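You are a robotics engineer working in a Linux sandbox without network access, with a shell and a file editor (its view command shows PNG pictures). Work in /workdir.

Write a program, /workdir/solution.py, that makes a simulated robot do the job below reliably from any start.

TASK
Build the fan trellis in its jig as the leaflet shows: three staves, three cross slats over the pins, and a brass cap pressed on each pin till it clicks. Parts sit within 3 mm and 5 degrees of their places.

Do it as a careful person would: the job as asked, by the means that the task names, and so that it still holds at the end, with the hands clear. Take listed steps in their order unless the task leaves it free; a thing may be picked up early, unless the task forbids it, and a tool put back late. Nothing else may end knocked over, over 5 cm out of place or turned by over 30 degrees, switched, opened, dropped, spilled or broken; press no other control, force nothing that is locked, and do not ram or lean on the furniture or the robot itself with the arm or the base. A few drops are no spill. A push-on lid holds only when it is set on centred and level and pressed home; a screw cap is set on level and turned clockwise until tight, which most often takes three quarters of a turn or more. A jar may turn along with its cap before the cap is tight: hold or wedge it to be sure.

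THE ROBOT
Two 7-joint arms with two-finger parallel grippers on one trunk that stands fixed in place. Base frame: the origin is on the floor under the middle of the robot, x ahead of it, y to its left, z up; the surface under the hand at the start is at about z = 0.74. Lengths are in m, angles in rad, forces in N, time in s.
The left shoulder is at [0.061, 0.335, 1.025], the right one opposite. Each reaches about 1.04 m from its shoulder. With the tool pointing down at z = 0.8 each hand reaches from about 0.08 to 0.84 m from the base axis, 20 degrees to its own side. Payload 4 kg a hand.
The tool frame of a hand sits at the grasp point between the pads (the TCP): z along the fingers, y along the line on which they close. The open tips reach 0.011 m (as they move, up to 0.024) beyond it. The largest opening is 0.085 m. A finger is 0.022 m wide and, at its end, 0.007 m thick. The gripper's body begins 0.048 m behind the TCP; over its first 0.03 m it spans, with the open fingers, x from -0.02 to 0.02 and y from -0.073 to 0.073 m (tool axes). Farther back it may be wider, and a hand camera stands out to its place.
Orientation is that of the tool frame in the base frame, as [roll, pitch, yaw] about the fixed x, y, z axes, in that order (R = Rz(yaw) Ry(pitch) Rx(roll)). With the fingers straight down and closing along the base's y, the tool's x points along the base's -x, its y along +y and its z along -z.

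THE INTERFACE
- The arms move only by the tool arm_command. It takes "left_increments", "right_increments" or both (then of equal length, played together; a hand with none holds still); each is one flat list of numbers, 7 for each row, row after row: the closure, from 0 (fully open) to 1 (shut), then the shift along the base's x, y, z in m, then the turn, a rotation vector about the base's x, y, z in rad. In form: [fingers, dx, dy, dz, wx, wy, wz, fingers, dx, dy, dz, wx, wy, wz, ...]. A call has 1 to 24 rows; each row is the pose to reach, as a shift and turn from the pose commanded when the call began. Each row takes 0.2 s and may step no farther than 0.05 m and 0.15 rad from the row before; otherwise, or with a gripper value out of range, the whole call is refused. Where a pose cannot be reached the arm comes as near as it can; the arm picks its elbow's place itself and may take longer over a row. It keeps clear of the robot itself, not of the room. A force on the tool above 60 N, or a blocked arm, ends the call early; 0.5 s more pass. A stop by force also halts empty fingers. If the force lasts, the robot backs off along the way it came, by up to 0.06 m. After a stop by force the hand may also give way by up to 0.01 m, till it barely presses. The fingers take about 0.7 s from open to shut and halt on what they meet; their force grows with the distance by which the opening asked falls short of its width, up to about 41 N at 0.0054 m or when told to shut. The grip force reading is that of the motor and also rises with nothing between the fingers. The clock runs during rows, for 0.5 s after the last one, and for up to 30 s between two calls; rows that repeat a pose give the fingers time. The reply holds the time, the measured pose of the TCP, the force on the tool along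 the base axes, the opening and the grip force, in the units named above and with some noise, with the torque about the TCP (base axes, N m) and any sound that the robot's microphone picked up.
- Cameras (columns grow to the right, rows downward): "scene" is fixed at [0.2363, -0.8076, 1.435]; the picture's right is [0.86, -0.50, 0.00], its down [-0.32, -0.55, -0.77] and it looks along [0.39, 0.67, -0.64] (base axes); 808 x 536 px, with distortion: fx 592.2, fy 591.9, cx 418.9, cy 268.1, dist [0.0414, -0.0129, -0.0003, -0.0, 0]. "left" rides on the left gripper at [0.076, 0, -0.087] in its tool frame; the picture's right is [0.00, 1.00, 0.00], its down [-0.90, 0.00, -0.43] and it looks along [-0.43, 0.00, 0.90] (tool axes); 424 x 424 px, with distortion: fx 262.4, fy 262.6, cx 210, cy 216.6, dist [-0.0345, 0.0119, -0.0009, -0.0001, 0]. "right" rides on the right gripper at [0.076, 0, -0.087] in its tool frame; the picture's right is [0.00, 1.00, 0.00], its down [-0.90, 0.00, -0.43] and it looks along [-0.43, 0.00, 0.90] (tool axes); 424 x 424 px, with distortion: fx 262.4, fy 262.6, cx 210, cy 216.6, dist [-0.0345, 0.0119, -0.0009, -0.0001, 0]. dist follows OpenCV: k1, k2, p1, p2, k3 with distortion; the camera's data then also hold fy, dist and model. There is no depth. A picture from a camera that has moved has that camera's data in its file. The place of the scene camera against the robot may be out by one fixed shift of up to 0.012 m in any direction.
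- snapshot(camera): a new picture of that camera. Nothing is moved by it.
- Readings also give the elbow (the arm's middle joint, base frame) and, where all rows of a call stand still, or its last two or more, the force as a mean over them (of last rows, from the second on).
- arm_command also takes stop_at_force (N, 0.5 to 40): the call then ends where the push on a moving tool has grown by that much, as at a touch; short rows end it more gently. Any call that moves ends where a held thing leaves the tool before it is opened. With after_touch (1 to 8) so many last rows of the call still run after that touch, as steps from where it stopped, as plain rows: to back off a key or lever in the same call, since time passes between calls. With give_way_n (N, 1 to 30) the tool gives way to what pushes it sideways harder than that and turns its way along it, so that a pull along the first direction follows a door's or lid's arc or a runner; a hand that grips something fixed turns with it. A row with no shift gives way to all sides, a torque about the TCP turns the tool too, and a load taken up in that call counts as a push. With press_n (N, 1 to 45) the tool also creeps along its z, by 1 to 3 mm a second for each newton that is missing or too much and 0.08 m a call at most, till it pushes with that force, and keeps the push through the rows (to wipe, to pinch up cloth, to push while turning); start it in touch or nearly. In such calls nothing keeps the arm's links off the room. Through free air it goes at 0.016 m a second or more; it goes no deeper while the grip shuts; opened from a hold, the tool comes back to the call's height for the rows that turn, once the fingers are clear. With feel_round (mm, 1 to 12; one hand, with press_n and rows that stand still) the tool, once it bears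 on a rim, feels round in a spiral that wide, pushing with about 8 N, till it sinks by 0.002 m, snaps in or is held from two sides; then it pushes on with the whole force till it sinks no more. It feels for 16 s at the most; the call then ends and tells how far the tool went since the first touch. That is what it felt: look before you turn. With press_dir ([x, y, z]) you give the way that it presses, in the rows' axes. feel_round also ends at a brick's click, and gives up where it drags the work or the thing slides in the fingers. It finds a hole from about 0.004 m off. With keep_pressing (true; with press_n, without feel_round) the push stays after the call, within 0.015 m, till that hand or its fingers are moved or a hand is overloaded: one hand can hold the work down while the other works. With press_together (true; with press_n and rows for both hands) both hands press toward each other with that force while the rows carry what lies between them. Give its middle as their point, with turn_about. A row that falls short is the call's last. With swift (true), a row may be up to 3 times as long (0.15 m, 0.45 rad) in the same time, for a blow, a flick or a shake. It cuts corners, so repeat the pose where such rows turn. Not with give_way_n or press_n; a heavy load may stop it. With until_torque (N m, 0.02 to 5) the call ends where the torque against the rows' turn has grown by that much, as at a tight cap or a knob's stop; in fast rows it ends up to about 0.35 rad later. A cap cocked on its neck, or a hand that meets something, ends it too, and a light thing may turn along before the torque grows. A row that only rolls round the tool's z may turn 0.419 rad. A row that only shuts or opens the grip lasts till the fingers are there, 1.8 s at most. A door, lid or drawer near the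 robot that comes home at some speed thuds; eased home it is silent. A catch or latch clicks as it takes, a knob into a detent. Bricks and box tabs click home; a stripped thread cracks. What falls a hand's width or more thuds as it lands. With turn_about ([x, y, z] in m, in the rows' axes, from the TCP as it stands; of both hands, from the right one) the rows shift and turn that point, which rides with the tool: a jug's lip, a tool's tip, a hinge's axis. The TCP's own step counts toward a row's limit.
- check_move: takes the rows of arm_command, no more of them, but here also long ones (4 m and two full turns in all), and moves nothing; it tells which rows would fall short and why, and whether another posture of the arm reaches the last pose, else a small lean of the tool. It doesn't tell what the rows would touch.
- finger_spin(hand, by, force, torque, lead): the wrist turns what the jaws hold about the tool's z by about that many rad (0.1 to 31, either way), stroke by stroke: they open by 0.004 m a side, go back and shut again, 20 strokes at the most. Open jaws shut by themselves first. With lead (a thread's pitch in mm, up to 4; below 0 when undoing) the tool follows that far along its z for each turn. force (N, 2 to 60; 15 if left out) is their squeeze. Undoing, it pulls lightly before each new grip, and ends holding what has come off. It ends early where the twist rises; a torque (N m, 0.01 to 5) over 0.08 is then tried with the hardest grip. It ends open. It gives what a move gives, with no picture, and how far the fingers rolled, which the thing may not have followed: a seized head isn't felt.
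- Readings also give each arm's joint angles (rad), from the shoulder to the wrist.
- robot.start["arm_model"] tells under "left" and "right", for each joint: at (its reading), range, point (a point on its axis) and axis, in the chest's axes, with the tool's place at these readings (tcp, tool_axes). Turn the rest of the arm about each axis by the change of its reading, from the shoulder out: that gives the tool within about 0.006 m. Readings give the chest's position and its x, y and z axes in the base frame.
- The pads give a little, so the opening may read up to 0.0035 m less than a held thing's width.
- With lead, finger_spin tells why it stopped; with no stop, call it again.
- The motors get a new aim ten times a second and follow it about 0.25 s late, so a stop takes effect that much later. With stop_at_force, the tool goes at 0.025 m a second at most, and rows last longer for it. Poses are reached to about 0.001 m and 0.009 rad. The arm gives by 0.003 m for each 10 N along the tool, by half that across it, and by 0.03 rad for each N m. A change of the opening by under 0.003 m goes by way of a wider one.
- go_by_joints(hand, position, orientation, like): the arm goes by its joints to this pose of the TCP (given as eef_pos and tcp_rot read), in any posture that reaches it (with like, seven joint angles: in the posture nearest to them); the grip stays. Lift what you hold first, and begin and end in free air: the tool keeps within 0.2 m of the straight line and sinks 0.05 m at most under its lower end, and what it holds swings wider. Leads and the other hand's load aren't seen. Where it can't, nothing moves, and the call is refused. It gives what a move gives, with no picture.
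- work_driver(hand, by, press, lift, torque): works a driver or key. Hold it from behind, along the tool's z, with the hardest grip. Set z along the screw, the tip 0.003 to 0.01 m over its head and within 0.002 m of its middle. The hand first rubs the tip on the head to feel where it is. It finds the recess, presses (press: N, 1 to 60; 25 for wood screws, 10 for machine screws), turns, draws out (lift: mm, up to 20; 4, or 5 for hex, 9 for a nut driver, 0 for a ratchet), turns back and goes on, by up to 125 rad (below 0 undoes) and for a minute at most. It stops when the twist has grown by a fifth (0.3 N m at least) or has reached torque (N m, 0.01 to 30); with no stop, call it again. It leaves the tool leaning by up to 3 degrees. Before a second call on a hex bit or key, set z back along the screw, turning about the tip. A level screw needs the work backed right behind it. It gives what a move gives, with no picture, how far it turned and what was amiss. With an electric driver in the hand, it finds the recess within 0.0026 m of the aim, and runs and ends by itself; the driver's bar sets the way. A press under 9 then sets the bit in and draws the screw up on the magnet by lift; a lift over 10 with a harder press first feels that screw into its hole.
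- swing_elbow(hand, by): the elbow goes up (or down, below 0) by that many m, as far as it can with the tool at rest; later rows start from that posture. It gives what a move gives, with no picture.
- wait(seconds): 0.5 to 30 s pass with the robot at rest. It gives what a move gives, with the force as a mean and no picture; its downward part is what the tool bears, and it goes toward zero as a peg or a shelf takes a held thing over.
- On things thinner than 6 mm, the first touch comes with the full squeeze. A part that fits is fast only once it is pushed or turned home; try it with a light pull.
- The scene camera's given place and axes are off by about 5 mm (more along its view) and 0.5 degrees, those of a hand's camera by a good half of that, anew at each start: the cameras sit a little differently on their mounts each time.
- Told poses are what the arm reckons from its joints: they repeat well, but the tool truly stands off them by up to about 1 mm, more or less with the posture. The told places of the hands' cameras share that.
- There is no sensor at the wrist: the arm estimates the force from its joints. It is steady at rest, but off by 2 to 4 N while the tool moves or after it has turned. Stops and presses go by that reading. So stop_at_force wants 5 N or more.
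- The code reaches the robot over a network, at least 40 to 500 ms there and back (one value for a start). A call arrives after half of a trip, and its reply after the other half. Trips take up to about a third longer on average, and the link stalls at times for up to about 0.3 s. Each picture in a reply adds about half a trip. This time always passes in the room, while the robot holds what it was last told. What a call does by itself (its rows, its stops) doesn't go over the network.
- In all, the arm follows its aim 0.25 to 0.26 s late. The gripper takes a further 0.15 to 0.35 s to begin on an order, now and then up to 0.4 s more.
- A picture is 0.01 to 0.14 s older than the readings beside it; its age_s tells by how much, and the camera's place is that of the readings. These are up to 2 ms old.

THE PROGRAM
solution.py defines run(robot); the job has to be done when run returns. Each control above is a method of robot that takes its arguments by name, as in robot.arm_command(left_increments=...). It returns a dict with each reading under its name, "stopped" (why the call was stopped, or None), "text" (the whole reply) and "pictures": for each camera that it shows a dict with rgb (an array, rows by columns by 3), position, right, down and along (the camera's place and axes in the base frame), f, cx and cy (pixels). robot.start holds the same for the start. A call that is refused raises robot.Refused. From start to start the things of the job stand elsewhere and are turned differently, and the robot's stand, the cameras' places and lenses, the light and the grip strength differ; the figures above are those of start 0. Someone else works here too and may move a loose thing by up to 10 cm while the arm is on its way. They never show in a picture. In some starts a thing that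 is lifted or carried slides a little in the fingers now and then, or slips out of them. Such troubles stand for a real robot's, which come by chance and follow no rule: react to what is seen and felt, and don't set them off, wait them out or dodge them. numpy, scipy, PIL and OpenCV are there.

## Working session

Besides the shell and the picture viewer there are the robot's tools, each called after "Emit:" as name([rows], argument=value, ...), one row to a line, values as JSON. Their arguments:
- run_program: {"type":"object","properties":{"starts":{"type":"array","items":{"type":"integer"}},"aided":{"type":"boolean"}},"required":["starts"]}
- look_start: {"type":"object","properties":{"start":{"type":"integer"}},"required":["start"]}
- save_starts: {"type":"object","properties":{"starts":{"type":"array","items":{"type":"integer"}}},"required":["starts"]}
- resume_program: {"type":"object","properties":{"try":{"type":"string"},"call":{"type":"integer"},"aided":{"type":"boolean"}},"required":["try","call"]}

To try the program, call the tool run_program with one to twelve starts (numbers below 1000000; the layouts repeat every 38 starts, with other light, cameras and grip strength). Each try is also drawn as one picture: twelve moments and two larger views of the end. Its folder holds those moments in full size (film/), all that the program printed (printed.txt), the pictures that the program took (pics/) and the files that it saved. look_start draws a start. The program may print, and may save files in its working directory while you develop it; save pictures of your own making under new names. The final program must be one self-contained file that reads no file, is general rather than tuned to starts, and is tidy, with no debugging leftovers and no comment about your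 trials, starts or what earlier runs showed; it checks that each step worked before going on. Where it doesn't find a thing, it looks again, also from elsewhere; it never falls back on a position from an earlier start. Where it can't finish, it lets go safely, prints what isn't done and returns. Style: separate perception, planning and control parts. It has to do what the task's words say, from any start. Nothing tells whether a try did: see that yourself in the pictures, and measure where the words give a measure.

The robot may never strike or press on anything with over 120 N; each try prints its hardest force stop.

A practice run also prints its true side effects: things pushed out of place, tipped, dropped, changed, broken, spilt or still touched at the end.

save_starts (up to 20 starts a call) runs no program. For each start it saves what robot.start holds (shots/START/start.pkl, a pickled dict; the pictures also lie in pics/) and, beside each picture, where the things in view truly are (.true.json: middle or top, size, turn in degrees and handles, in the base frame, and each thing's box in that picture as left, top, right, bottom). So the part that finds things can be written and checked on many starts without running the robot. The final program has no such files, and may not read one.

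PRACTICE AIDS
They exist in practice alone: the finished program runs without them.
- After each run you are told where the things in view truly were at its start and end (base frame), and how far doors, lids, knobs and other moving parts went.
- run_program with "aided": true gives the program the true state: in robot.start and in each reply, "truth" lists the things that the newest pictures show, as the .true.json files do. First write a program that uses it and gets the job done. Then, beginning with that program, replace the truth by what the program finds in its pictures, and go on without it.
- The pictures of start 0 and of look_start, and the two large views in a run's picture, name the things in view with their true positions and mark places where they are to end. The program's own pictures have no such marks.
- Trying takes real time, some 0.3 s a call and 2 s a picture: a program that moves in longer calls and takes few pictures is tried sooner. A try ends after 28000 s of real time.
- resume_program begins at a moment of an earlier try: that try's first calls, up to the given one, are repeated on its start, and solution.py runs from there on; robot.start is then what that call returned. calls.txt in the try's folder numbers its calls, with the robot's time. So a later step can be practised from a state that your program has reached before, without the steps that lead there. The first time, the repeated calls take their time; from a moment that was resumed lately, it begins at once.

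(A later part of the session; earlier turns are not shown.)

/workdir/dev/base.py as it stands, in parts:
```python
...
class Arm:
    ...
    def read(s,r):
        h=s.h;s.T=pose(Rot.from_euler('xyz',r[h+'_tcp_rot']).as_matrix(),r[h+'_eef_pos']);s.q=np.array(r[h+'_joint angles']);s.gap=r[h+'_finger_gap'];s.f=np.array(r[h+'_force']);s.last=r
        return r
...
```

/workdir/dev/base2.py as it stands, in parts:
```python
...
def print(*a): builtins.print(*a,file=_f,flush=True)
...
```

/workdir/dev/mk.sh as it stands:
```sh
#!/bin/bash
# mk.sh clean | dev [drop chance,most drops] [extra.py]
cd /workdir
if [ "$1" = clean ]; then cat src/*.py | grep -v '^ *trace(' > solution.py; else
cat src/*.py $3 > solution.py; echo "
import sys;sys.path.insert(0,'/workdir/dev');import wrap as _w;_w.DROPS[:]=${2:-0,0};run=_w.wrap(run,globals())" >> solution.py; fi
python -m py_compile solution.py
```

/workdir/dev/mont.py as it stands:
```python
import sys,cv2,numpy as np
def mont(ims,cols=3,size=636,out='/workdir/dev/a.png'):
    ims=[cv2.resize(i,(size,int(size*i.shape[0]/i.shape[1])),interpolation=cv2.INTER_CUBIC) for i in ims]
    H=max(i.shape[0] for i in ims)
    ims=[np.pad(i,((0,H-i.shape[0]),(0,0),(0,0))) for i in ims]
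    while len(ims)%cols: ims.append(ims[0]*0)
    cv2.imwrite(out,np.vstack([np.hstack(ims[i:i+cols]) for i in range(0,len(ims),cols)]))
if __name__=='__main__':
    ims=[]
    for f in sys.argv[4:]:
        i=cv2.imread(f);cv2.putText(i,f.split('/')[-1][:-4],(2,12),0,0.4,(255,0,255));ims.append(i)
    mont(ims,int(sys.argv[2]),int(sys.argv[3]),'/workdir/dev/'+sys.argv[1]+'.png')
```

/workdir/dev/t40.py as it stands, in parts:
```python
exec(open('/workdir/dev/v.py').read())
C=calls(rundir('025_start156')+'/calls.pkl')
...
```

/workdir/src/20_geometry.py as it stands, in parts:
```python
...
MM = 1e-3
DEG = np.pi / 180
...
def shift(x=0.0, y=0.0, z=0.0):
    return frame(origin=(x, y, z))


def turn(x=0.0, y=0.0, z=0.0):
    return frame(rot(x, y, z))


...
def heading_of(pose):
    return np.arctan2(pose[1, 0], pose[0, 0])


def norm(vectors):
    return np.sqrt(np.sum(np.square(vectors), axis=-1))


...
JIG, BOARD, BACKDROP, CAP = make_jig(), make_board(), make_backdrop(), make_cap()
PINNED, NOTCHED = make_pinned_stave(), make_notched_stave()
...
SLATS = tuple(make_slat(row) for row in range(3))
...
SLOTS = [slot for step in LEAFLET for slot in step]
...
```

Emit:
run_program(starts=[200,201,202,203,204,205,206,207,208,209,210,211])

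```text
start 200: the program ran to its end; ended at 831 s after 394 calls; force stops 0; side effects: none; picture: runs/026_start200/film.png
truly, at the start (base frame, m): white trellis jig middle [0.675, 0.09, 0.759], turned -90.0 degrees; pinned stave middle [0.71, 0.315, 0.764], turned 0.0 degrees; pinned stave middle [0.71, 0.435, 0.764], turned 0.0 degrees; notched stave middle [0.71, 0.375, 0.757], turned 0.0 degrees; short cross slat middle [0.753, -0.14, 0.761], turned -90.0 degrees; medium cross slat middle [0.753, -0.195, 0.761], turned -90.0 degrees; long cross slat middle [0.753, -0.25, 0.761], turned -90.0 degrees; brass dome cap middle [0.499, -0.093, 0.747], turned 175.0 degrees; brass dome cap middle [0.842, 0.084, 0.756], turned -94.0 degrees; brass dome cap middle [0.809, -0.106, 0.756], turned -41.0 degrees; brass dome cap middle [0.524, 0.08, 0.747], turned 90.0 degrees; brass dome cap middle [0.762, -0.284, 0.756], turned 134.0 degrees; brass dome cap middle [0.686, -0.36, 0.747], turned 115.0 degrees; trellis kit board middle [0.71, 0.09, 0.748], turned -90.0 degrees
truly, at the end (base frame, m): white trellis jig middle [0.676, 0.09, 0.759], turned -90.0 degrees; pinned stave middle [0.732, 0.093, 0.776], turned -76.0 degrees; pinned stave middle [0.62, 0.093, 0.776], turned -104.0 degrees; notched stave middle [0.676, 0.089, 0.769], turned -90.0 degrees; short cross slat middle [0.676, 0.132, 0.777], turned -90.0 degrees; medium cross slat middle [0.676, 0.055, 0.777], turned -90.0 degrees; long cross slat middle [0.677, -0.023, 0.777], turned -90.0 degrees; brass dome cap middle [0.61, 0.054, 0.789], turned -172.0 degrees; brass dome cap middle [0.722, 0.132, 0.789], turned -55.0 degrees; brass dome cap middle [0.742, 0.054, 0.789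], turned -63.0 degrees; brass dome cap middle [0.629, 0.132, 0.789], turned 81.0 degrees; brass dome cap middle [0.761, -0.023, 0.789], turned 147.0 degrees; brass dome cap middle [0.591, -0.023, 0.789], turned 142.0 degrees; trellis kit board middle [0.71, 0.09, 0.748], turned -90.0 degrees
The trellis is built, and all six caps have clicked home.

start 201: the program ran to its end; ended at 779 s after 398 calls; force stops 0; side effects: none; picture: runs/026_start201/film.png
truly, at the start (base frame, m): white trellis jig middle [0.625, 0.04, 0.759], turned -90.0 degrees; pinned stave middle [0.66, 0.265, 0.764], turned 0.0 degrees; pinned stave middle [0.687, 0.342, 0.764], turned 169.0 degrees; notched stave middle [0.628, 0.435, 0.757], turned 178.0 degrees; short cross slat middle [0.703, -0.19, 0.761], turned -90.0 degrees; medium cross slat middle [0.703, -0.245, 0.761], turned -90.0 degrees; long cross slat middle [0.703, -0.3, 0.761], turned -90.0 degrees; brass dome cap middle [0.769, -0.08, 0.756], turned -158.0 degrees; brass dome cap middle [0.451, -0.233, 0.747], turned 129.0 degrees; brass dome cap middle [0.572, -0.156, 0.756], turned 52.0 degrees; brass dome cap middle [0.422, -0.344, 0.747], turned 37.0 degrees; brass dome cap middle [0.612, -0.394, 0.747], turned 71.0 degrees; brass dome cap middle [0.554, -0.398, 0.747], turned 138.0 degrees; trellis kit board middle [0.66, 0.04, 0.748], turned -90.0 degrees
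truly, at the end (base frame, m): white trellis jig middle [0.625, 0.041, 0.759], turned -90.0 degrees; pinned stave middle [0.682, 0.043, 0.776], turned -76.0 degrees; pinned stave middle [0.569, 0.044, 0.776], turned -104.0 degrees; notched stave middle [0.626, 0.039, 0.769], turned -90.0 degrees; short cross slat middle [0.625, 0.083, 0.777], turned -90.0 degrees; medium cross slat middle [0.626, 0.005, 0.777], turned -90.0 degrees; long cross slat middle [0.626, -0.073, 0.777], turned -90.0 degrees; brass dome cap middle [0.672, 0.082, 0.789], turned -120.0 degrees; brass dome cap middle [0.711, -0.073, 0.789], turned -146.0 degrees; brass dome cap middle [0.692, 0.005, 0.789], turned -2.0 degrees; brass dome cap middle [0.579, 0.083, 0.789], turned 67.0 degrees; brass dome cap middle [0.541, -0.073, 0.789], turned 179.0 degrees; brass dome cap middle [0.56, 0.005, 0.789], turned -96.0 degrees; trellis kit board middle [0.66, 0.04, 0.748], turned -90.0 degrees
The trellis is built, and all six caps have clicked home.

start 202: the program ran to its end; ended at 890 s after 471 calls; force stops 0; side effects: none; picture: runs/026_start202/film.png
truly, at the start (base frame, m): white trellis jig middle [0.566, 0.1, 0.759], turned 19.0 degrees; pinned stave middle [0.71, 0.315, 0.764], turned 0.0 degrees; pinned stave middle [0.71, 0.435, 0.764], turned 0.0 degrees; notched stave middle [0.605, 0.371, 0.757], turned 10.0 degrees; short cross slat middle [0.753, -0.14, 0.761], turned -90.0 degrees; medium cross slat middle [0.753, -0.195, 0.761], turned -90.0 degrees; long cross slat middle [0.753, -0.25, 0.761], turned -90.0 degrees; brass dome cap middle [0.552, -0.202, 0.756], turned -161.0 degrees; brass dome cap middle [0.532, -0.266, 0.747], turned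 -102.0 degrees; brass dome cap middle [0.675, -0.348, 0.747], turned -4.0 degrees; brass dome cap middle [0.819, -0.29, 0.756], turned -28.0 degrees; brass dome cap middle [0.824, -0.042, 0.756], turned 55.0 degrees; brass dome cap middle [0.582, -0.107, 0.756], turned -105.0 degrees; trellis kit board middle [0.71, 0.09, 0.748], turned -90.0 degrees
truly, at the end (base frame, m): white trellis jig middle [0.567, 0.101, 0.759], turned 19.0 degrees; pinned stave middle [0.546, 0.154, 0.776], turned 33.0 degrees; pinned stave middle [0.583, 0.047, 0.776], turned 5.0 degrees; notched stave middle [0.569, 0.102, 0.769], turned 19.0 degrees; short cross slat middle [0.529, 0.087, 0.777], turned -161.0 degrees; medium cross slat middle [0.602, 0.113, 0.777], turned 19.0 degrees; long cross slat middle [0.675, 0.138, 0.777], turned -161.0 degrees; brass dome cap middle [0.543, 0.044, 0.789], turned -112.0 degrees; brass dome cap middle [0.623, 0.051, 0.789], turned 128.0 degrees; brass dome cap middle [0.647, 0.219, 0.789], turned -76.0 degrees; brass dome cap middle [0.703, 0.058, 0.789], turned 13.0 degrees; brass dome cap middle [0.58, 0.176, 0.789], turned 69.0 degrees; brass dome cap middle [0.513, 0.132, 0.789], turned -88.0 degrees; trellis kit board middle [0.71, 0.09, 0.748], turned -90.0 degrees
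right cap of the medium slat: the left arm was stopped: stopped in row 8 (left hand): the held thing left the tool; the commanded pose is now the measured one
The trellis is built, and all six caps have clicked home.

start 203: the program ran to its end; ended at 1498 s after 856 calls; force stops 0; side effects: none; picture: runs/026_start203/film.png
truly, at the start (base frame, m): white trellis jig middle [0.729, 0.024, 0.759], turned -99.0 degrees; pinned stave middle [0.71, 0.265, 0.764], turned 0.0 degrees; pinned stave middle [0.71, 0.385, 0.764], turned 0.0 degrees; notched stave middle [0.71, 0.325, 0.757], turned 0.0 degrees; short cross slat middle [0.753, -0.19, 0.761], turned -90.0 degrees; medium cross slat middle [0.753, -0.245, 0.761], turned -90.0 degrees; long cross slat middle [0.753, -0.3, 0.761], turned -90.0 degrees; brass dome cap middle [0.706, -0.365, 0.756], turned 165.0 degrees; brass dome cap middle [0.489, -0.121, 0.747], turned -57.0 degrees; brass dome cap middle [0.577, -0.352, 0.756], turned 32.0 degrees; brass dome cap middle [0.679, -0.333, 0.756], turned -61.0 degrees; brass dome cap middle [0.522, -0.114, 0.747], turned -85.0 degrees; brass dome cap middle [0.623, -0.248, 0.756], turned 140.0 degrees
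truly, at the end (base frame, m): white trellis jig middle [0.732, 0.024, 0.759], turned -99.0 degrees; pinned stave middle [0.788, 0.018, 0.776], turned -85.0 degrees; pinned stave middle [0.677, 0.035, 0.776], turned -113.0 degrees; notched stave middle [0.732, 0.021, 0.769], turned -99.0 degrees; short cross slat middle [0.738, 0.064, 0.777], turned -98.0 degrees; medium cross slat middle [0.726, -0.012, 0.777], turned -98.0 degrees; long cross slat middle [0.715, -0.089, 0.777], turned -98.0 degrees; brass dome cap middle [0.631, -0.076, 0.789], turned 179.0 degrees; brass dome cap middle [0.692, 0.072, 0.789], turned 45.0 degrees; brass dome cap middle [0.661, -0.002, 0.789], turned 88.0 degrees; brass dome cap middle [0.799, -0.102, 0.789], turned -10.0 degrees; brass dome cap middle [0.785, 0.058, 0.789], turned -93.0 degrees; brass dome cap middle [0.792, -0.022, 0.789], turned 109.0 degrees; trellis kit board middle [0.711, 0.04, 0.748], turned -90.0 degrees; trellis leaflet middle [0.998, -0.092, 0.873], turned -90.0 degrees
right cap of the short slat: the part does not go in
left cap of the short slat: the pin is not bare
right cap of the medium slat: the pin is not bare
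The trellis is built, and all six caps have clicked home.

start 204: the program ran to its end; ended at 830 s after 416 calls; force stops 0; side effects: none; picture: runs/026_start204/film.png
truly, at the start (base frame, m): white trellis jig middle [0.653, -0.055, 0.759], turned -90.0 degrees; pinned stave middle [0.71, 0.165, 0.764], turned 0.0 degrees; pinned stave middle [0.764, 0.267, 0.764], turned 1.0 degrees; notched stave middle [0.655, 0.316, 0.757], turned -6.0 degrees; short cross slat middle [0.753, -0.29, 0.761], turned -90.0 degrees; medium cross slat middle [0.753, -0.345, 0.761], turned -90.0 degrees; long cross slat middle [0.753, -0.4, 0.761], turned -90.0 degrees; brass dome cap middle [0.488, -0.368, 0.747], turned -127.0 degrees; brass dome cap middle [0.632, -0.297, 0.756], turned 120.0 degrees; brass dome cap middle [0.818, -0.153, 0.756], turned 58.0 degrees; brass dome cap middle [0.44, -0.324, 0.747], turned 118.0 degrees; brass dome cap middle [0.674, -0.518, 0.747], turned 4.0 degrees; brass dome cap middle [0.6, -0.489, 0.747], turned -86.0 degrees; trellis kit board middle [0.71, -0.06, 0.748], turned -90.0 degrees
truly, at the end (base frame, m): white trellis jig middle [0.654, -0.054, 0.759], turned -90.0 degrees; pinned stave middle [0.71, -0.051, 0.776], turned -75.0 degrees; pinned stave middle [0.598, -0.052, 0.776], turned -104.0 degrees; notched stave middle [0.653, -0.056, 0.769], turned -89.0 degrees; short cross slat middle [0.654, -0.012, 0.777], turned -90.0 degrees; medium cross slat middle [0.654, -0.09, 0.777], turned -90.0 degrees; long cross slat middle [0.655, -0.167, 0.777], turned -89.0 degrees; brass dome cap middle [0.74, -0.167, 0.789], turned 175.0 degrees; brass dome cap middle [0.72, -0.09, 0.789],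 turned 128.0 degrees; brass dome cap middle [0.7, -0.012, 0.789], turned 55.0 degrees; brass dome cap middle [0.607, -0.013, 0.789], turned 143.0 degrees; brass dome cap middle [0.57, -0.169, 0.789], turned 33.0 degrees; brass dome cap middle [0.588, -0.091, 0.789], turned 118.0 degrees; trellis kit board middle [0.71, -0.06, 0.748], turned -90.0 degrees
The trellis is built, and all six caps have clicked home.

start 205: the program ran to its end; ended at 783 s after 397 calls; force stops 0; side effects: none; picture: runs/026_start205/film.png
truly, at the start (base frame, m): white trellis jig middle [0.555, -0.002, 0.759], turned -2.0 degrees; pinned stave middle [0.504, 0.184, 0.764], turned -9.0 degrees; pinned stave middle [0.705, 0.393, 0.764], turned -1.0 degrees; notched stave middle [0.66, 0.275, 0.757], turned 0.0 degrees; short cross slat middle [0.703, -0.24, 0.761], turned -90.0 degrees; medium cross slat middle [0.703, -0.295, 0.761], turned -90.0 degrees; long cross slat middle [0.703, -0.35, 0.761], turned -90.0 degrees; brass dome cap middle [0.398, -0.168, 0.747], turned 13.0 degrees; brass dome cap middle [0.461, -0.268, 0.747], turned 79.0 degrees; brass dome cap middle [0.696, -0.178, 0.756], turned 177.0 degrees; brass dome cap middle [0.561, -0.272, 0.756], turned -5.0 degrees; brass dome cap middle [0.785, -0.203, 0.756], turned -148.0 degrees; brass dome cap middle [0.637, -0.195, 0.756], turned -20.0 degrees; trellis kit board middle [0.66, -0.01, 0.748], turned -90.0 degrees
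truly, at the end (base frame, m): white trellis jig middle [0.556, -0.002, 0.759], turned -2.0 degrees; pinned stave middle [0.556, 0.055, 0.776], turned 12.0 degrees; pinned stave middle [0.552, -0.058, 0.776], turned -16.0 degrees; notched stave middle [0.558, -0.001, 0.769], turned -2.0 degrees; short cross slat middle [0.515, 0.0, 0.777], turned -2.0 degrees; medium cross slat middle [0.593, -0.003, 0.777], turned -2.0 degrees; long cross slat middle [0.671, -0.006, 0.777], turned -2.0 degrees; brass dome cap middle [0.516, 0.047, 0.789], turned 38.0 degrees; brass dome cap middle [0.513, -0.047, 0.789], turned 96.0 degrees; brass dome cap middle [0.673, 0.08, 0.789], turned -157.0 degrees; brass dome cap middle [0.59, -0.069, 0.789], turned 26.0 degrees; brass dome cap middle [0.667, -0.091, 0.789], turned -148.0 degrees; brass dome cap middle [0.595, 0.063, 0.789], turned 24.0 degrees; trellis kit board middle [0.66, -0.01, 0.748], turned -90.0 degrees
The trellis is built, and all six caps have clicked home.

start 206: the program ran to its end; ended at 837 s after 437 calls; force stops 0; side effects: none; picture: runs/026_start206/film.png
truly, at the start (base frame, m): white trellis jig middle [0.625, 0.09, 0.759], turned -90.0 degrees; pinned stave middle [0.66, 0.315, 0.764], turned 0.0 degrees; pinned stave middle [0.677, 0.501, 0.764], turned 32.0 degrees; notched stave middle [0.66, 0.375, 0.757], turned 0.0 degrees; short cross slat middle [0.703, -0.14, 0.761], turned -90.0 degrees; medium cross slat middle [0.703, -0.195, 0.761], turned -90.0 degrees; long cross slat middle [0.703, -0.25, 0.761], turned -90.0 degrees; brass dome cap middle [0.407, -0.026, 0.747], turned -23.0 degrees; brass dome cap middle [0.792, -0.374, 0.747], turned -55.0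 degrees; brass dome cap middle [0.472, -0.028, 0.747], turned -142.0 degrees; brass dome cap middle [0.49, -0.244, 0.747], turned 17.0 degrees; brass dome cap middle [0.748, -0.289, 0.756], turned 57.0 degrees; brass dome cap middle [0.525, -0.178, 0.756], turned 170.0 degrees; trellis kit board middle [0.66, 0.09, 0.748], turned -90.0 degrees
truly, at the end (base frame, m): white trellis jig middle [0.625, 0.09, 0.759], turned -90.0 degrees; pinned stave middle [0.681, 0.092, 0.776], turned -76.0 degrees; pinned stave middle [0.569, 0.093, 0.776], turned -104.0 degrees; notched stave middle [0.626, 0.088, 0.769], turned -90.0 degrees; short cross slat middle [0.626, 0.131, 0.777], turned -90.0 degrees; medium cross slat middle [0.625, 0.054, 0.777], turned -91.0 degrees; long cross slat middle [0.624, -0.024, 0.777], turned -91.0 degrees; brass dome cap middle [0.579, 0.132, 0.789], turned -9.0 degrees; brass dome cap middle [0.54, -0.023, 0.789], turned 18.0 degrees; brass dome cap middle [0.672, 0.131, 0.789], turned -141.0 degrees; brass dome cap middle [0.559, 0.054, 0.789], turned 50.0 degrees; brass dome cap middle [0.71, -0.024, 0.789], turned -17.0 degrees; brass dome cap middle [0.691, 0.053, 0.789], turned -166.0 degrees; trellis kit board middle [0.66, 0.09, 0.748], turned -90.0 degrees
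long slat: the right arm was stopped: stopped in row 9 (right hand): the held thing left the tool; the commanded pose is now the measured one
The trellis is built, and all six caps have clicked home.

start 207: the program ran to its end; ended at 857 s after 474 calls; force stops 0; side effects: none; picture: runs/026_start207/film.png
truly, at the start (base frame, m): white trellis jig middle [0.55, 0.027, 0.759], turned -13.0 degrees; pinned stave middle [0.71, 0.215, 0.764], turned 0.0 degrees; pinned stave middle [0.69, 0.424, 0.763], turned 23.0 degrees; notched stave middle [0.594, 0.303, 0.757], turned 8.0 degrees; short cross slat middle [0.753, -0.24, 0.761], turned -90.0 degrees; medium cross slat middle [0.753, -0.295, 0.761], turned -90.0 degrees; long cross slat middle [0.753, -0.35, 0.761], turned -90.0 degrees; brass dome cap middle [0.829, -0.393, 0.756], turned -110.0 degrees; brass dome cap middle [0.62, -0.442, 0.747], turned 179.0 degrees; brass dome cap middle [0.717, -0.162, 0.756], turned -57.0 degrees; brass dome cap middle [0.71, -0.419, 0.756], turned 133.0 degrees; brass dome cap middle [0.606, -0.388, 0.756], turned 29.0 degrees; brass dome cap middle [0.623, -0.227, 0.756], turned -157.0 degrees; trellis kit board middle [0.71, -0.01, 0.748], turned -90.0 degrees
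truly, at the end (base frame, m): white trellis jig middle [0.551, 0.028, 0.759], turned -13.0 degrees; pinned stave middle [0.562, 0.083, 0.776], turned 1.0 degrees; pinned stave middle [0.537, -0.027, 0.776], turned -27.0 degrees; notched stave middle [0.553, 0.027, 0.769], turned -13.0 degrees; short cross slat middle [0.512, 0.037, 0.777], turned -12.0 degrees; medium cross slat middle [0.587, 0.019, 0.777], turned -13.0 degrees; long cross slat middle [0.663, 0.002, 0.777], turned -13.0 degrees; brass dome cap middle [0.644, -0.08, 0.789], turned -75.0 degrees; brass dome cap middle [0.501, -0.009, 0.789], turned 15.0 degrees; brass dome cap middle [0.522, 0.082, 0.789], turned -42.0 degrees; brass dome cap middle [0.573, -0.045, 0.789], turned 142.0 degrees; brass dome cap middle [0.681, 0.085, 0.789], turned 144.0 degrees; brass dome cap middle [0.601, 0.084, 0.789], turned -130.0 degrees; trellis kit board middle [0.71, -0.01, 0.748], turned -90.0 degrees
left cap of the long slat: the right arm was stopped: stopped in row 16 (right hand): the held thing left the tool; the commanded pose is now the measured one
The trellis is built, and all six caps have clicked home.

start 208: the program ran to its end; ended at 891 s after 486 calls; force stops 0; side effects: none; picture: runs/026_start208/film.png
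truly, at the start (base frame, m): white trellis jig middle [0.665, 0.027, 0.759], turned 87.0 degrees; pinned stave middle [0.71, 0.265, 0.764], turned 0.0 degrees; pinned stave middle [0.71, 0.385, 0.764], turned 0.0 degrees; notched stave middle [0.692, 0.342, 0.757], turned -3.0 degrees; short cross slat middle [0.753, -0.19, 0.761], turned -90.0 degrees; medium cross slat middle [0.753, -0.245, 0.761], turned -90.0 degrees; long cross slat middle [0.753, -0.3, 0.761], turned -90.0 degrees; brass dome cap middle [0.484, -0.277, 0.747], turned -81.0 degrees; brass dome cap middle [0.821, -0.357, 0.756], turned 33.0 degrees; brass dome cap middle [0.659, -0.389, 0.747], turned 86.0 degrees; brass dome cap middle [0.533, -0.221, 0.747], turned -81.0 degrees; brass dome cap middle [0.83, -0.399, 0.747], turned 148.0 degrees; brass dome cap middle [0.617, -0.39, 0.747], turned -128.0 degrees; trellis kit board middle [0.71, 0.04, 0.748], turned -90.0 degrees
truly, at the end (base frame, m): white trellis jig middle [0.666, 0.028, 0.759], turned 87.0 degrees; pinned stave middle [0.609, 0.029, 0.776], turned 101.0 degrees; pinned stave middle [0.722, 0.023, 0.776], turned 73.0 degrees; notched stave middle [0.666, 0.031, 0.769], turned 87.0 degrees; short cross slat middle [0.664, -0.012, 0.777], turned -93.0 degrees; medium cross slat middle [0.669, 0.065, 0.777], turned -93.0 degrees; long cross slat middle [0.672, 0.143, 0.777], turned -93.0 degrees; brass dome cap middle [0.602, 0.068, 0.789], turned -76.0 degrees; brass dome cap middle [0.711, -0.015, 0.789], turned 44.0 degrees; brass dome cap middle [0.734, 0.062, 0.789], turned 15.0 degrees; brass dome cap middle [0.617, -0.01, 0.789], turned 153.0 degrees; brass dome cap middle [0.757, 0.138, 0.789], turned 127.0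 degrees; brass dome cap middle [0.586, 0.147, 0.789], turned -147.0 degrees; trellis kit board middle [0.71, 0.04, 0.748], turned -90.0 degrees
left cap of the short slat: the cap has been moved
The trellis is built, and all six caps have clicked home.

start 209: the program ran to its end; ended at 734 s after 394 calls; force stops 0; side effects: none; picture: runs/026_start209/film.png
truly, at the start (base frame, m): white trellis jig middle [0.564, 0.148, 0.759], turned -102.0 degrees; pinned stave middle [0.66, 0.365, 0.764], turned 0.0 degrees; pinned stave middle [0.625, 0.466, 0.764], turned -4.0 degrees; notched stave middle [0.66, 0.425, 0.757], turned 0.0 degrees; short cross slat middle [0.702, -0.09, 0.761], turned -90.0 degrees; medium cross slat middle [0.702, -0.145, 0.761], turned -90.0 degrees; long cross slat middle [0.702, -0.2, 0.761], turned -90.0 degrees; brass dome cap middle [0.387, -0.079, 0.747], turned 180.0 degrees; brass dome cap middle [0.381, -0.023, 0.747], turned 109.0 degrees; brass dome cap middle [0.417, -0.214, 0.747], turned -16.0 degrees; brass dome cap middle [0.607, -0.259, 0.756], turned 114.0 degrees; brass dome cap middle [0.762, 0.017, 0.756], turned 96.0 degrees; brass dome cap middle [0.617, -0.299, 0.747], turned -91.0 degrees; trellis kit board middle [0.66, 0.14, 0.748], turned -90.0 degrees
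truly, at the end (base frame, m): white trellis jig middle [0.565, 0.148, 0.759], turned -102.0 degrees; pinned stave middle [0.62, 0.139, 0.776], turned -88.0 degrees; pinned stave middle [0.511, 0.163, 0.776], turned -116.0 degrees; notched stave middle [0.564, 0.147, 0.769], turned -102.0 degrees; short cross slat middle [0.574, 0.189, 0.777], turned -103.0 degrees; medium cross slat middle [0.558, 0.113, 0.777], turned -102.0 degrees; long cross slat middle [0.542, 0.037, 0.777], turned -102.0 degrees; brass dome cap middle [0.625, 0.019, 0.789], turned -178.0 degrees; brass dome cap middle [0.622, 0.099, 0.789], turned 147.0 degrees; brass dome cap middle [0.528, 0.199, 0.789], turned 32.0 degrees; brass dome cap middle [0.493, 0.127, 0.789], turned 159.0 degrees; brass dome cap middle [0.619, 0.179, 0.789], turned 69.0 degrees; brass dome cap middle [0.458, 0.055, 0.789], turned -127.0 degrees; trellis kit board middle [0.66, 0.14, 0.748], turned -90.0 degrees
The trellis is built, and all six caps have clicked home.

start 210: the program ran to its end; ended at 916 s after 478 calls; force stops 0; side effects: none; picture: runs/026_start210/film.png
truly, at the start (base frame, m): white trellis jig middle [0.657, 0.009, 0.759], turned 89.0 degrees; pinned stave middle [0.575, 0.243, 0.764], turned -5.0 degrees; pinned stave middle [0.601, 0.444, 0.764], turned 145.0 degrees; notched stave middle [0.66, 0.325, 0.757], turned 0.0 degrees; short cross slat middle [0.703, -0.19, 0.761], turned -90.0 degrees; medium cross slat middle [0.703, -0.245, 0.761], turned -90.0 degrees; long cross slat middle [0.703, -0.3, 0.761], turned -90.0 degrees; brass dome cap middle [0.486, -0.056, 0.747], turned -53.0 degrees; brass dome cap middle [0.472, -0.361, 0.747],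 turned 14.0 degrees; brass dome cap middle [0.659, -0.344, 0.756], turned 115.0 degrees; brass dome cap middle [0.448, -0.085, 0.747], turned -165.0 degrees; brass dome cap middle [0.736, -0.353, 0.756], turned -44.0 degrees; brass dome cap middle [0.438, -0.256, 0.747], turned -154.0 degrees; trellis kit board middle [0.66, 0.04, 0.748], turned -90.0 degrees
truly, at the end (base frame, m): white trellis jig middle [0.657, 0.009, 0.759], turned 89.0 degrees; pinned stave middle [0.601, 0.007, 0.776], turned 103.0 degrees; pinned stave middle [0.713, 0.005, 0.776], turned 75.0 degrees; notched stave middle [0.657, 0.01, 0.769], turned 89.0 degrees; short cross slat middle [0.656, -0.032, 0.777], turned -91.0 degrees; medium cross slat middle [0.658, 0.045, 0.777], turned -91.0 degrees; long cross slat middle [0.66, 0.122, 0.777], turned -91.0 degrees; brass dome cap middle [0.61, -0.032, 0.789], turned -102.0 degrees; brass dome cap middle [0.745, 0.121, 0.789], turned 116.0 degrees; brass dome cap middle [0.703, -0.034, 0.789], turned 47.0 degrees; brass dome cap middle [0.593, 0.046, 0.789], turned -144.0 degrees; brass dome cap middle [0.724, 0.043, 0.788], turned 7.0 degrees; brass dome cap middle [0.575, 0.124, 0.789], turned -123.0 degrees; trellis kit board middle [0.66, 0.04, 0.748], turned -90.0 degrees; trellis leaflet middle [0.946, -0.108, 0.873], turned -89.0 degrees
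notched stave: the fingers did not close on the notched stave
The trellis is built, and all six caps have clicked home.

start 211: the program ran to its end; ended at 1006 s after 503 calls; force stops 0; side effects: none; picture: runs/026_start211/film.png
truly, at the start (base frame, m): white trellis jig middle [0.603, 0.002, 0.759], turned 145.0 degrees; pinned stave middle [0.71, 0.215, 0.764], turned 0.0 degrees; pinned stave middle [0.729, 0.432, 0.762], turned -26.0 degrees; notched stave middle [0.71, 0.275, 0.757], turned 0.0 degrees; short cross slat middle [0.753, -0.24, 0.761], turned -90.0 degrees; medium cross slat middle [0.753, -0.295, 0.761], turned -90.0 degrees; long cross slat middle [0.753, -0.35, 0.761], turned -90.0 degrees; brass dome cap middle [0.759, -0.386, 0.756], turned -129.0 degrees; brass dome cap middle [0.845, -0.178, 0.756], turned -150.0 degrees; brass dome cap middle [0.796, -0.458, 0.747], turned -14.0 degrees; brass dome cap middle [0.571, -0.248, 0.756], turned -27.0 degrees; brass dome cap middle [0.626, -0.372, 0.756], turned 11.0 degrees; brass dome cap middle [0.469, -0.352, 0.747], turned 85.0 degrees; trellis kit board middle [0.71, -0.01, 0.748], turned -90.0 degrees
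truly, at the end (base frame, m): white trellis jig middle [0.604, 0.003, 0.759], turned 145.0 degrees; pinned stave middle [0.638, 0.048, 0.776], turned 131.0 degrees; pinned stave middle [0.574, -0.045, 0.776], turned 159.0 degrees; notched stave middle [0.602, 0.003, 0.769], turned 145.0 degrees; short cross slat middle [0.638, -0.021, 0.777], turned -35.0 degrees; medium cross slat middle [0.574, 0.024, 0.777], turned -35.0 degrees; long cross slat middle [0.512, 0.068, 0.777], turned -35.0 degrees; brass dome cap middle [0.612, 0.078, 0.789], turned 6.0 degrees; brass dome cap middle [0.664, 0.017, 0.789], turned -124.0 degrees; brass dome cap middle [0.56, 0.139, 0.789], turned -17.0 degrees; brass dome cap middle [0.611, -0.059, 0.789], turned -12.0 degrees; brass dome cap middle [0.462, -0.001, 0.789], turned 45.0 degrees; brass dome cap middle [0.537, -0.03, 0.789], turned 104.0 degrees; trellis kit board middle [0.71, -0.01, 0.748], turned -90.0 degrees
right cap of the medium slat: the right arm was stopped: stopped in row 21 (right hand): the held thing left the tool; the commanded pose is now the measured one
The trellis is built, and all six caps have clicked home.
```

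```bash
cd /workdir; ls runs/026_start203 runs/026_start203/film; ls runs/026_start203/pics | wc -l; head -5 runs/026_start203/calls.txt | cut -c1-300; grep -n -i 'snap\b\|pop\|thud' runs/026_start203/calls.txt | grep -v snapshot | head -20 | cut -c1-200; sed -n '/^def stave_slot/,/^LEAFLET/p' solution.py
```

```text
runs/026_start203:
calls.txt
film
film.png
pics
printed.txt
solution.py

runs/026_start203/film:
00_0s.png
01_37s.png
02_113s.png
03_164s.png
04_244s.png
05_345s.png
06_533s.png
07_732s.png
08_903s.png
09_1063s.png
10_1308s.png
11_1498s.png
430
1 6.4 s go_by_joints
2 12.4 s go_by_joints
3 14.6 s arm_command
4 14.7 s snapshot
5 16.7 s arm_command
def stave_slot(side):
    """Where the middle of a stave's bar lies in the jig; the jig's origin is on its top face."""
    return shift(-0.148, side * 0.02, 6 * MM) @ turn(z=side * FAN_ANGLE) @ shift(0.15)


def pin_place(side, row):
    return carry(stave_slot(side), (PIN_XS[row] * MM, 0, 0))[:2]


def make_jig():
    def block(length, inner):
        return np.vstack([box((-length / 2, length / 2), (inner, inner + 5.4), (-0.6, 3.7)),
                          box((-length / 2, length / 2), (inner + 2.3, inner + 5.4), (6.6,))])

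    blocks = [(shift(x * MM) @ turn(z=angle), block(13, 7.6)) for x in (-91.3, 81.3) for angle in (0, np.pi)]
    blocks += [(turn(z=np.pi / 2), block(11.2, 151.4)), (turn(z=-np.pi / 2), block(13, 151.4))]
    solids = [Solid(box((-170, 170), (-115, 115), (-12, 0)), WHITE, edged=False)]
    solids += [Solid(carry(stave_slot(side) @ shift(z=-6 * MM) @ pose, points), DARK)
               for side in (-1, 0, 1) for pose, points in blocks]
    return Shape("jig", solids, [(rectangle(169.8, 114.7, -1.5), WHITE)])


def stave_outline(end):
    return [(-150, -2), (-128, -7), (end, -7), (end, 7), (-128, 7), (-150, 2)]


def make_pin(x):
    return Solid(lathe([(2.6, 6), (2.6, 21.6), (1.4, 24)], x, 12), BRASS)


def make_pinned_stave():
    bar = Solid(prism(stave_outline(150), (-6, 6)), REDWOOD)
    return Shape("pinned stave", [bar] + [make_pin(x) for x in PIN_XS])


def make_notched_stave():
    cuts = [(x + 150) * np.cos(FAN_ANGLE) - 150 + side * 9.7 for x in PIN_XS for side in (-1, 1)] + [150]
    pieces = [prism(stave_outline(150), (-6, 6)), prism(stave_outline(cuts[0]), (5, 11))]
    pieces += [box(ends, (-7, 7), (5, 11)) for ends in zip(cuts[1::2], cuts[2::2])]
    rims = [(prism([(x, 6), (x, -6)], (11,)), CREASE) for x in cuts[:-1]]
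    return Shape("notched stave", [Solid(piece, REDWOOD) for piece in pieces], rims)


def make_slat(row):
    hole = pin_place(1, row)[1] / MM
    outline = [(sx * (hole + x), sy * y) for x, y in ((14.2, 9), (16.9, 7.9), (18, 5.2))
               for sx in (-1, 1) for sy in (-1, 1)]
    rims = [(closed(lathe([(4, z)], x, 16)), HOLLOW) for x in (-hole, hole) for z in (-4, 4)]
    name = ("short", "medium", "long")[row] + " slat"
    return Shape(name, [Solid(prism(outline, (-4, 4)), PINE)], rims)


def make_cap():
    profile = [(7.1, -7.5), (7.1, 4.5), (5, 6.2), (2.5, 7.2), (0.5, 7.5)]
    return Shape("cap", [Solid(lathe(profile), BRASS)], [(closed(lathe([(4, -7.5)])), HOLLOW)], 1.5 * MM)


def make_board():
    rails = [Solid(box((x - 5, x + 5), (-365, -205), (0, 8)), PINE) for x in (0, 85.3)]
    plate = Solid(box((-160, 160), (-420, 420), (-9, 0)), None, edged=False)
    return Shape("board", [plate] + rails, [(rectangle(159.5, 419.3, 0), GREEN)])


def make_backdrop():
    """The room behind the board that is left to the leaning leaflet and to what stands beside it."""
    slope = np.vstack([box((173, 500), (-425, 425), (-9,)), box((372, 500), (-425, 425), (275,))])
    corners = [box((212, 500), (side * 445, side * 700), (-9, 200)) for side in (-1, 1)]
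    return Shape("backdrop", [Solid(points, WHITE) for points in [slope] + corners], spacing=0.1)


JIG, BOARD, BACKDROP, CAP = make_jig(), make_board(), make_backdrop(), make_cap()
PINNED, NOTCHED = make_pinned_stave(), make_notched_stave()
STAVES = (NOTCHED, PINNED)
PIN = Shape("pin", [make_pin(0)], spacing=1 * MM)
SLATS = tuple(make_slat(row) for row in range(3))


@dataclass(frozen=True)
class Slot:
    """A place in the trellis: side -1, 0 or 1 of the fan, row 0, 1 or 2 from the staves' tips."""
    shape: Shape
    side: int = 0
    row: int = 0

    @property
    def local(self):
        if self.shape in STAVES:
            return stave_slot(self.side)
        if self.shape is CAP:
            return shift(*pin_place(self.side, self.row), 27.5 * MM)
        return shift(pin_place(1, self.row)[0], 0, 16 * MM) @ turn(z=np.pi / 2)

    def pins_down(self, other):
        """Whether a part in this slot keeps the part in the other one from leaving."""
        if self.shape is CAP and other.shape in SLATS:
            return self.row == other.row
        return self.shape in SLATS and other.shape in STAVES

    def __str__(self):
        where = f" of the {SLATS[self.row].name}" if self.shape is CAP else ""
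        return ("", "left ", "right ")[self.side] + self.shape.name + where


LEAFLET = ([Slot(NOTCHED)],
```

View /workdir/runs/026_start203/film.png

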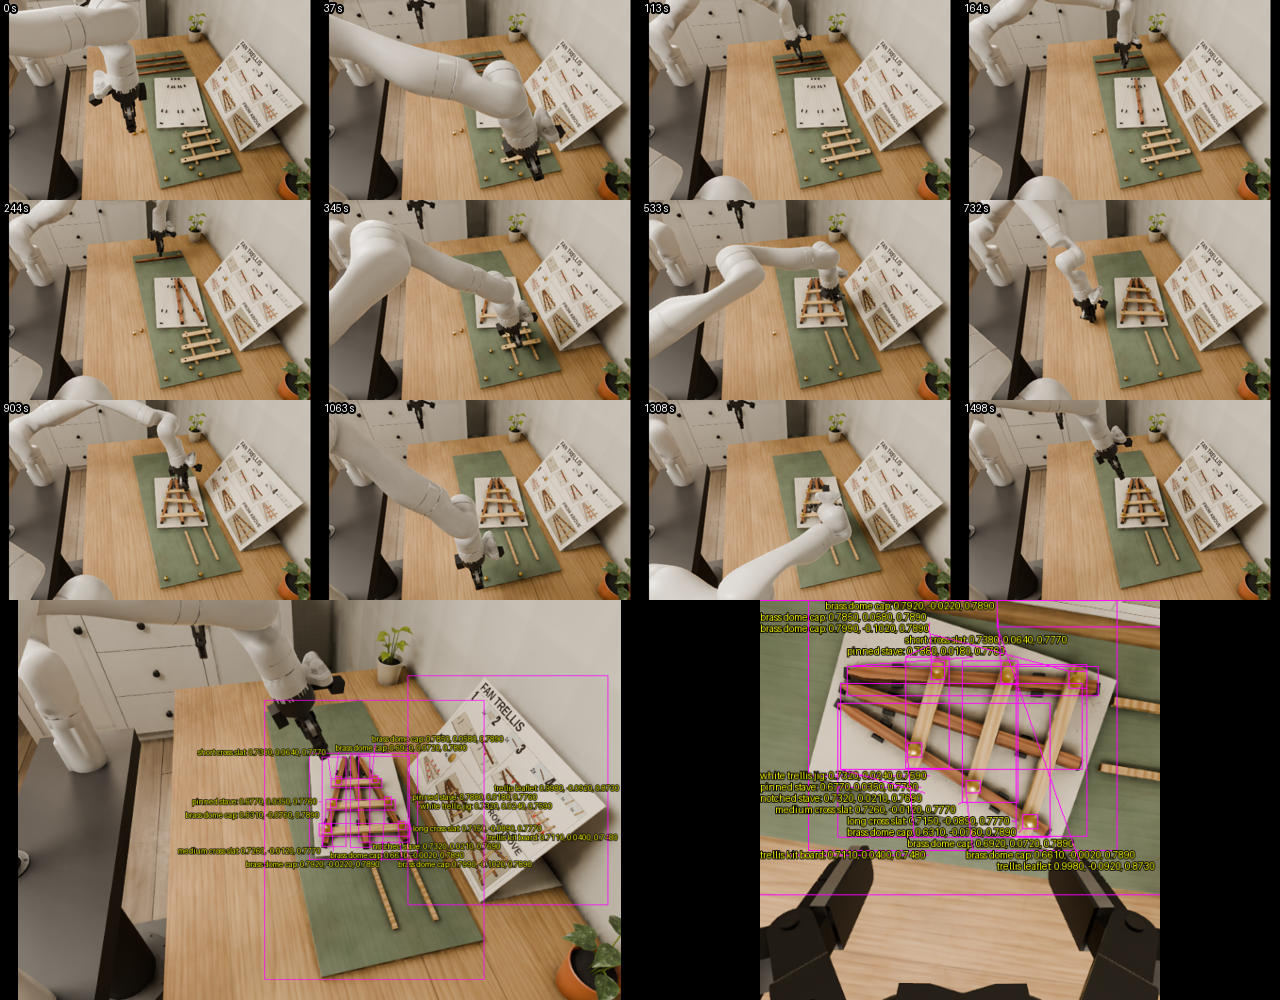

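```bash
cd /workdir; cat > dev/meas.py <<'E'
# rows: start | jig x y yaw | 2 pinned, notched, 3 slats (x y yaw) | 6 caps (x y), mm
exec(open('/workdir/dev/v.py').read())
for line in sys.stdin:
    v=np.array(line.replace('|',' ').split(),float)
    if not len(v):continue
    J=shift(v[1]*MM,v[2]*MM)@turn(z=v[3]*DEG);P=v[4:22].reshape(6,3);K=v[22:].reshape(6,2);d=[];a=[]
    for shape,p in list(zip((PINNED,PINNED,NOTCHED,*SLATS),P))+[(CAP,k) for k in K]:
        S=min((J@s.local for s in SLOTS if s.shape is shape),key=lambda S:norm(S[:2,3]-p[:2]*MM));d.append(norm(S[:2,3]/MM-p[:2]))
        if shape is not CAP:m=180 if shape in SLATS else 360;a.append(abs((heading_of(S)/DEG-p[2]+m/2)%m-m/2))
    print(int(v[0]),'worst mm %.1f deg %.0f'%(max(d),max(a)),np.round(d,1))
E
python dev/meas.py <<'E'
200|676 90 -90|732 93 -76 620 93 -104 676 89 -90 676 132 -90 676 55 -90 677 -23 -90|610 54 722 132 742 54 629 132 761 -23 591 -23
201|625 41 -90|682 43 -76 569 44 -104 626 39 -90 625 83 -90 626 5 -90 626 -73 -90|672 82 711 -73 692 5 579 83 541 -73 560 5
202|567 101 19|546 154 33 583 47 5 569 102 19 529 87 -161 602 113 19 675 138 -161|543 44 623 51 647 219 703 58 580 176 513 132
203|732 24 -99|788 18 -85 677 35 -113 732 21 -99 738 64 -98 726 -12 -98 715 -89 -98|631 -76 692 72 661 -2 799 -102 785 58 792 -22
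204|654 -54 -90|710 -51 -75 598 -52 -104 653 -56 -89 654 -12 -90 654 -90 -90 655 -167 -89|740 -167 720 -90 700 -12 607 -13 570 -169 588 -91
205|556 -2 -2|556 55 12 552 -58 -16 558 -1 -2 515 0 -2 593 -3 -2 671 -6 -2|516 47 513 -47 673 80 590 -69 667 -91 595 63
206|625 90 -90|681 92 -76 569 93 -104 626 88 -90 626 131 -90 625 54 -91 624 -24 -91|579 132 540 -23 672 131 559 54 710 -24 691 53
207|551 28 -13|562 83 1 537 -27 -27 553 27 -13 512 37 -12 587 19 -13 663 2 -13|644 -80 501 -9 522 82 573 -45 681 85 601 84
208|666 28 87|609 29 101 722 23 73 666 31 87 664 -12 -93 669 65 -93 672 143 -93|602 68 711 -15 734 62 617 -10 757 138 586 147
209|565 148 -102|620 139 -88 511 163 -116 564 147 -102 574 189 -103 558 113 -102 542 37 -102|625 19 622 99 528 199 493 127 619 179 458 55
210|657 9 89|601 7 103 713 5 75 657 10 89 656 -32 -91 658 45 -91 660 122 -91|610 -32 745 121 703 -34 593 46 724 43 575 124
211|604 3 145|638 48 131 574 -45 159 602 3 145 638 -21 -35 574 24 -35 512 68 -35|612 78 664 17 560 139 611 -59 462 -1 537 -30
E
dev/mk.sh dev
```

```text
200 worst mm 1.4 deg 90 [0.6 0.6 1.  0.7 1.4 1.4 0.4 1.  0.4 0.8 1.  1. ]
201 worst mm 1.3 deg 90 [0.8 0.6 1.  0.7 1.1 1.  0.5 0.7 1.1 1.  1.3 1. ]
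202 worst mm 1.2 deg 90 [0.7 0.  0.4 1.2 0.6 0.3 0.5 0.6 0.2 0.7 0.8 0.4]
203 worst mm 1.3 deg 89 [0.4 0.3 1.1 0.9 0.3 0.9 1.3 0.4 0.4 0.6 0.7 0.6]
204 worst mm 1.7 deg 90 [0.6 0.5 1.  0.7 0.4 1.4 1.2 0.4 1.  0.5 1.7 0.6]
205 worst mm 1.1 deg 90 [0.8 0.5 1.1 0.6 0.7 1.1 1.  0.2 0.7 0.2 0.3 0.5]
206 worst mm 1.0 deg 90 [0.5 0.6 1.  1.  0.4 1.  1.  1.  0.5 0.4 0.3 0.6]
207 worst mm 1.5 deg 90 [0.8 1.3 0.6 1.2 1.  1.  1.4 1.1 1.  1.5 0.6 0.3]
208 worst mm 1.3 deg 90 [0.8 0.4 1.  1.2 1.3 1.2 0.2 0.9 1.2 0.8 0.7 1. ]
209 worst mm 1.1 deg 90 [0.6 1.  1.1 0.8 0.8 0.9 0.3 0.3 0.9 0.9 0.4 0.8]
210 worst mm 1.4 deg 90 [0.6 0.6 1.  0.4 0.5 1.4 0.6 0.8 0.9 1.4 1.3 1.4]
211 worst mm 1.4 deg 90 [0.4 0.6 1.2 0.4 0.3 1.4 0.1 0.7 0.9 0.2 0.6 0.6]
```

Emit:
run_program(starts=[203], aided=true)

```text
start 203: the program ran to its end; ended at 865 s after 492 calls; force stops 0; side effects: none; picture: runs/027_start203/film.png
truly, at the start (base frame, m): white trellis jig middle [0.729, 0.024, 0.759], turned -99.0 degrees; pinned stave middle [0.71, 0.265, 0.764], turned 0.0 degrees; pinned stave middle [0.71, 0.385, 0.764], turned 0.0 degrees; notched stave middle [0.71, 0.325, 0.757], turned 0.0 degrees; short cross slat middle [0.753, -0.19, 0.761], turned -90.0 degrees; medium cross slat middle [0.753, -0.245, 0.761], turned -90.0 degrees; long cross slat middle [0.753, -0.3, 0.761], turned -90.0 degrees; brass dome cap middle [0.706, -0.365, 0.756], turned 165.0 degrees; brass dome cap middle [0.489, -0.121, 0.747], turned -57.0 degrees; brass dome cap middle [0.577, -0.352, 0.756], turned 32.0 degrees; brass dome cap middle [0.679, -0.333, 0.756], turned -61.0 degrees; brass dome cap middle [0.522, -0.114, 0.747], turned -85.0 degrees; brass dome cap middle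 [0.623, -0.248, 0.756], turned 140.0 degrees
truly, at the end (base frame, m): white trellis jig middle [0.729, 0.024, 0.759], turned -99.0 degrees; pinned stave middle [0.785, 0.019, 0.776], turned -85.0 degrees; pinned stave middle [0.675, 0.036, 0.776], turned -113.0 degrees; notched stave middle [0.729, 0.023, 0.769], turned -99.0 degrees; short cross slat middle [0.735, 0.066, 0.777], turned -99.0 degrees; medium cross slat middle [0.723, -0.01, 0.777], turned -99.0 degrees; long cross slat middle [0.711, -0.087, 0.777], turned -99.0 degrees; brass dome cap middle [0.69, 0.073, 0.789], turned -167.0 degrees; brass dome cap middle [0.628, -0.074, 0.789], turned -54.0 degrees; brass dome cap middle [0.659, -0.001, 0.789], turned 105.0 degrees; brass dome cap middle [0.796, -0.101, 0.789], turned -21.0 degrees; brass dome cap middle [0.782, 0.058, 0.789], turned -93.0 degrees; brass dome cap middle [0.789, -0.021, 0.789], turned 106.0 degrees; trellis kit board middle [0.71, 0.04, 0.748], turned -90.0 degrees; trellis leaflet middle [0.998, -0.092, 0.873], turned -90.0 degrees
[330] right cap of the short slat: the cap has been moved
[426] right cap of the long slat: no such part is to be seen
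[492] The trellis is built, and all six caps have clicked home.
```

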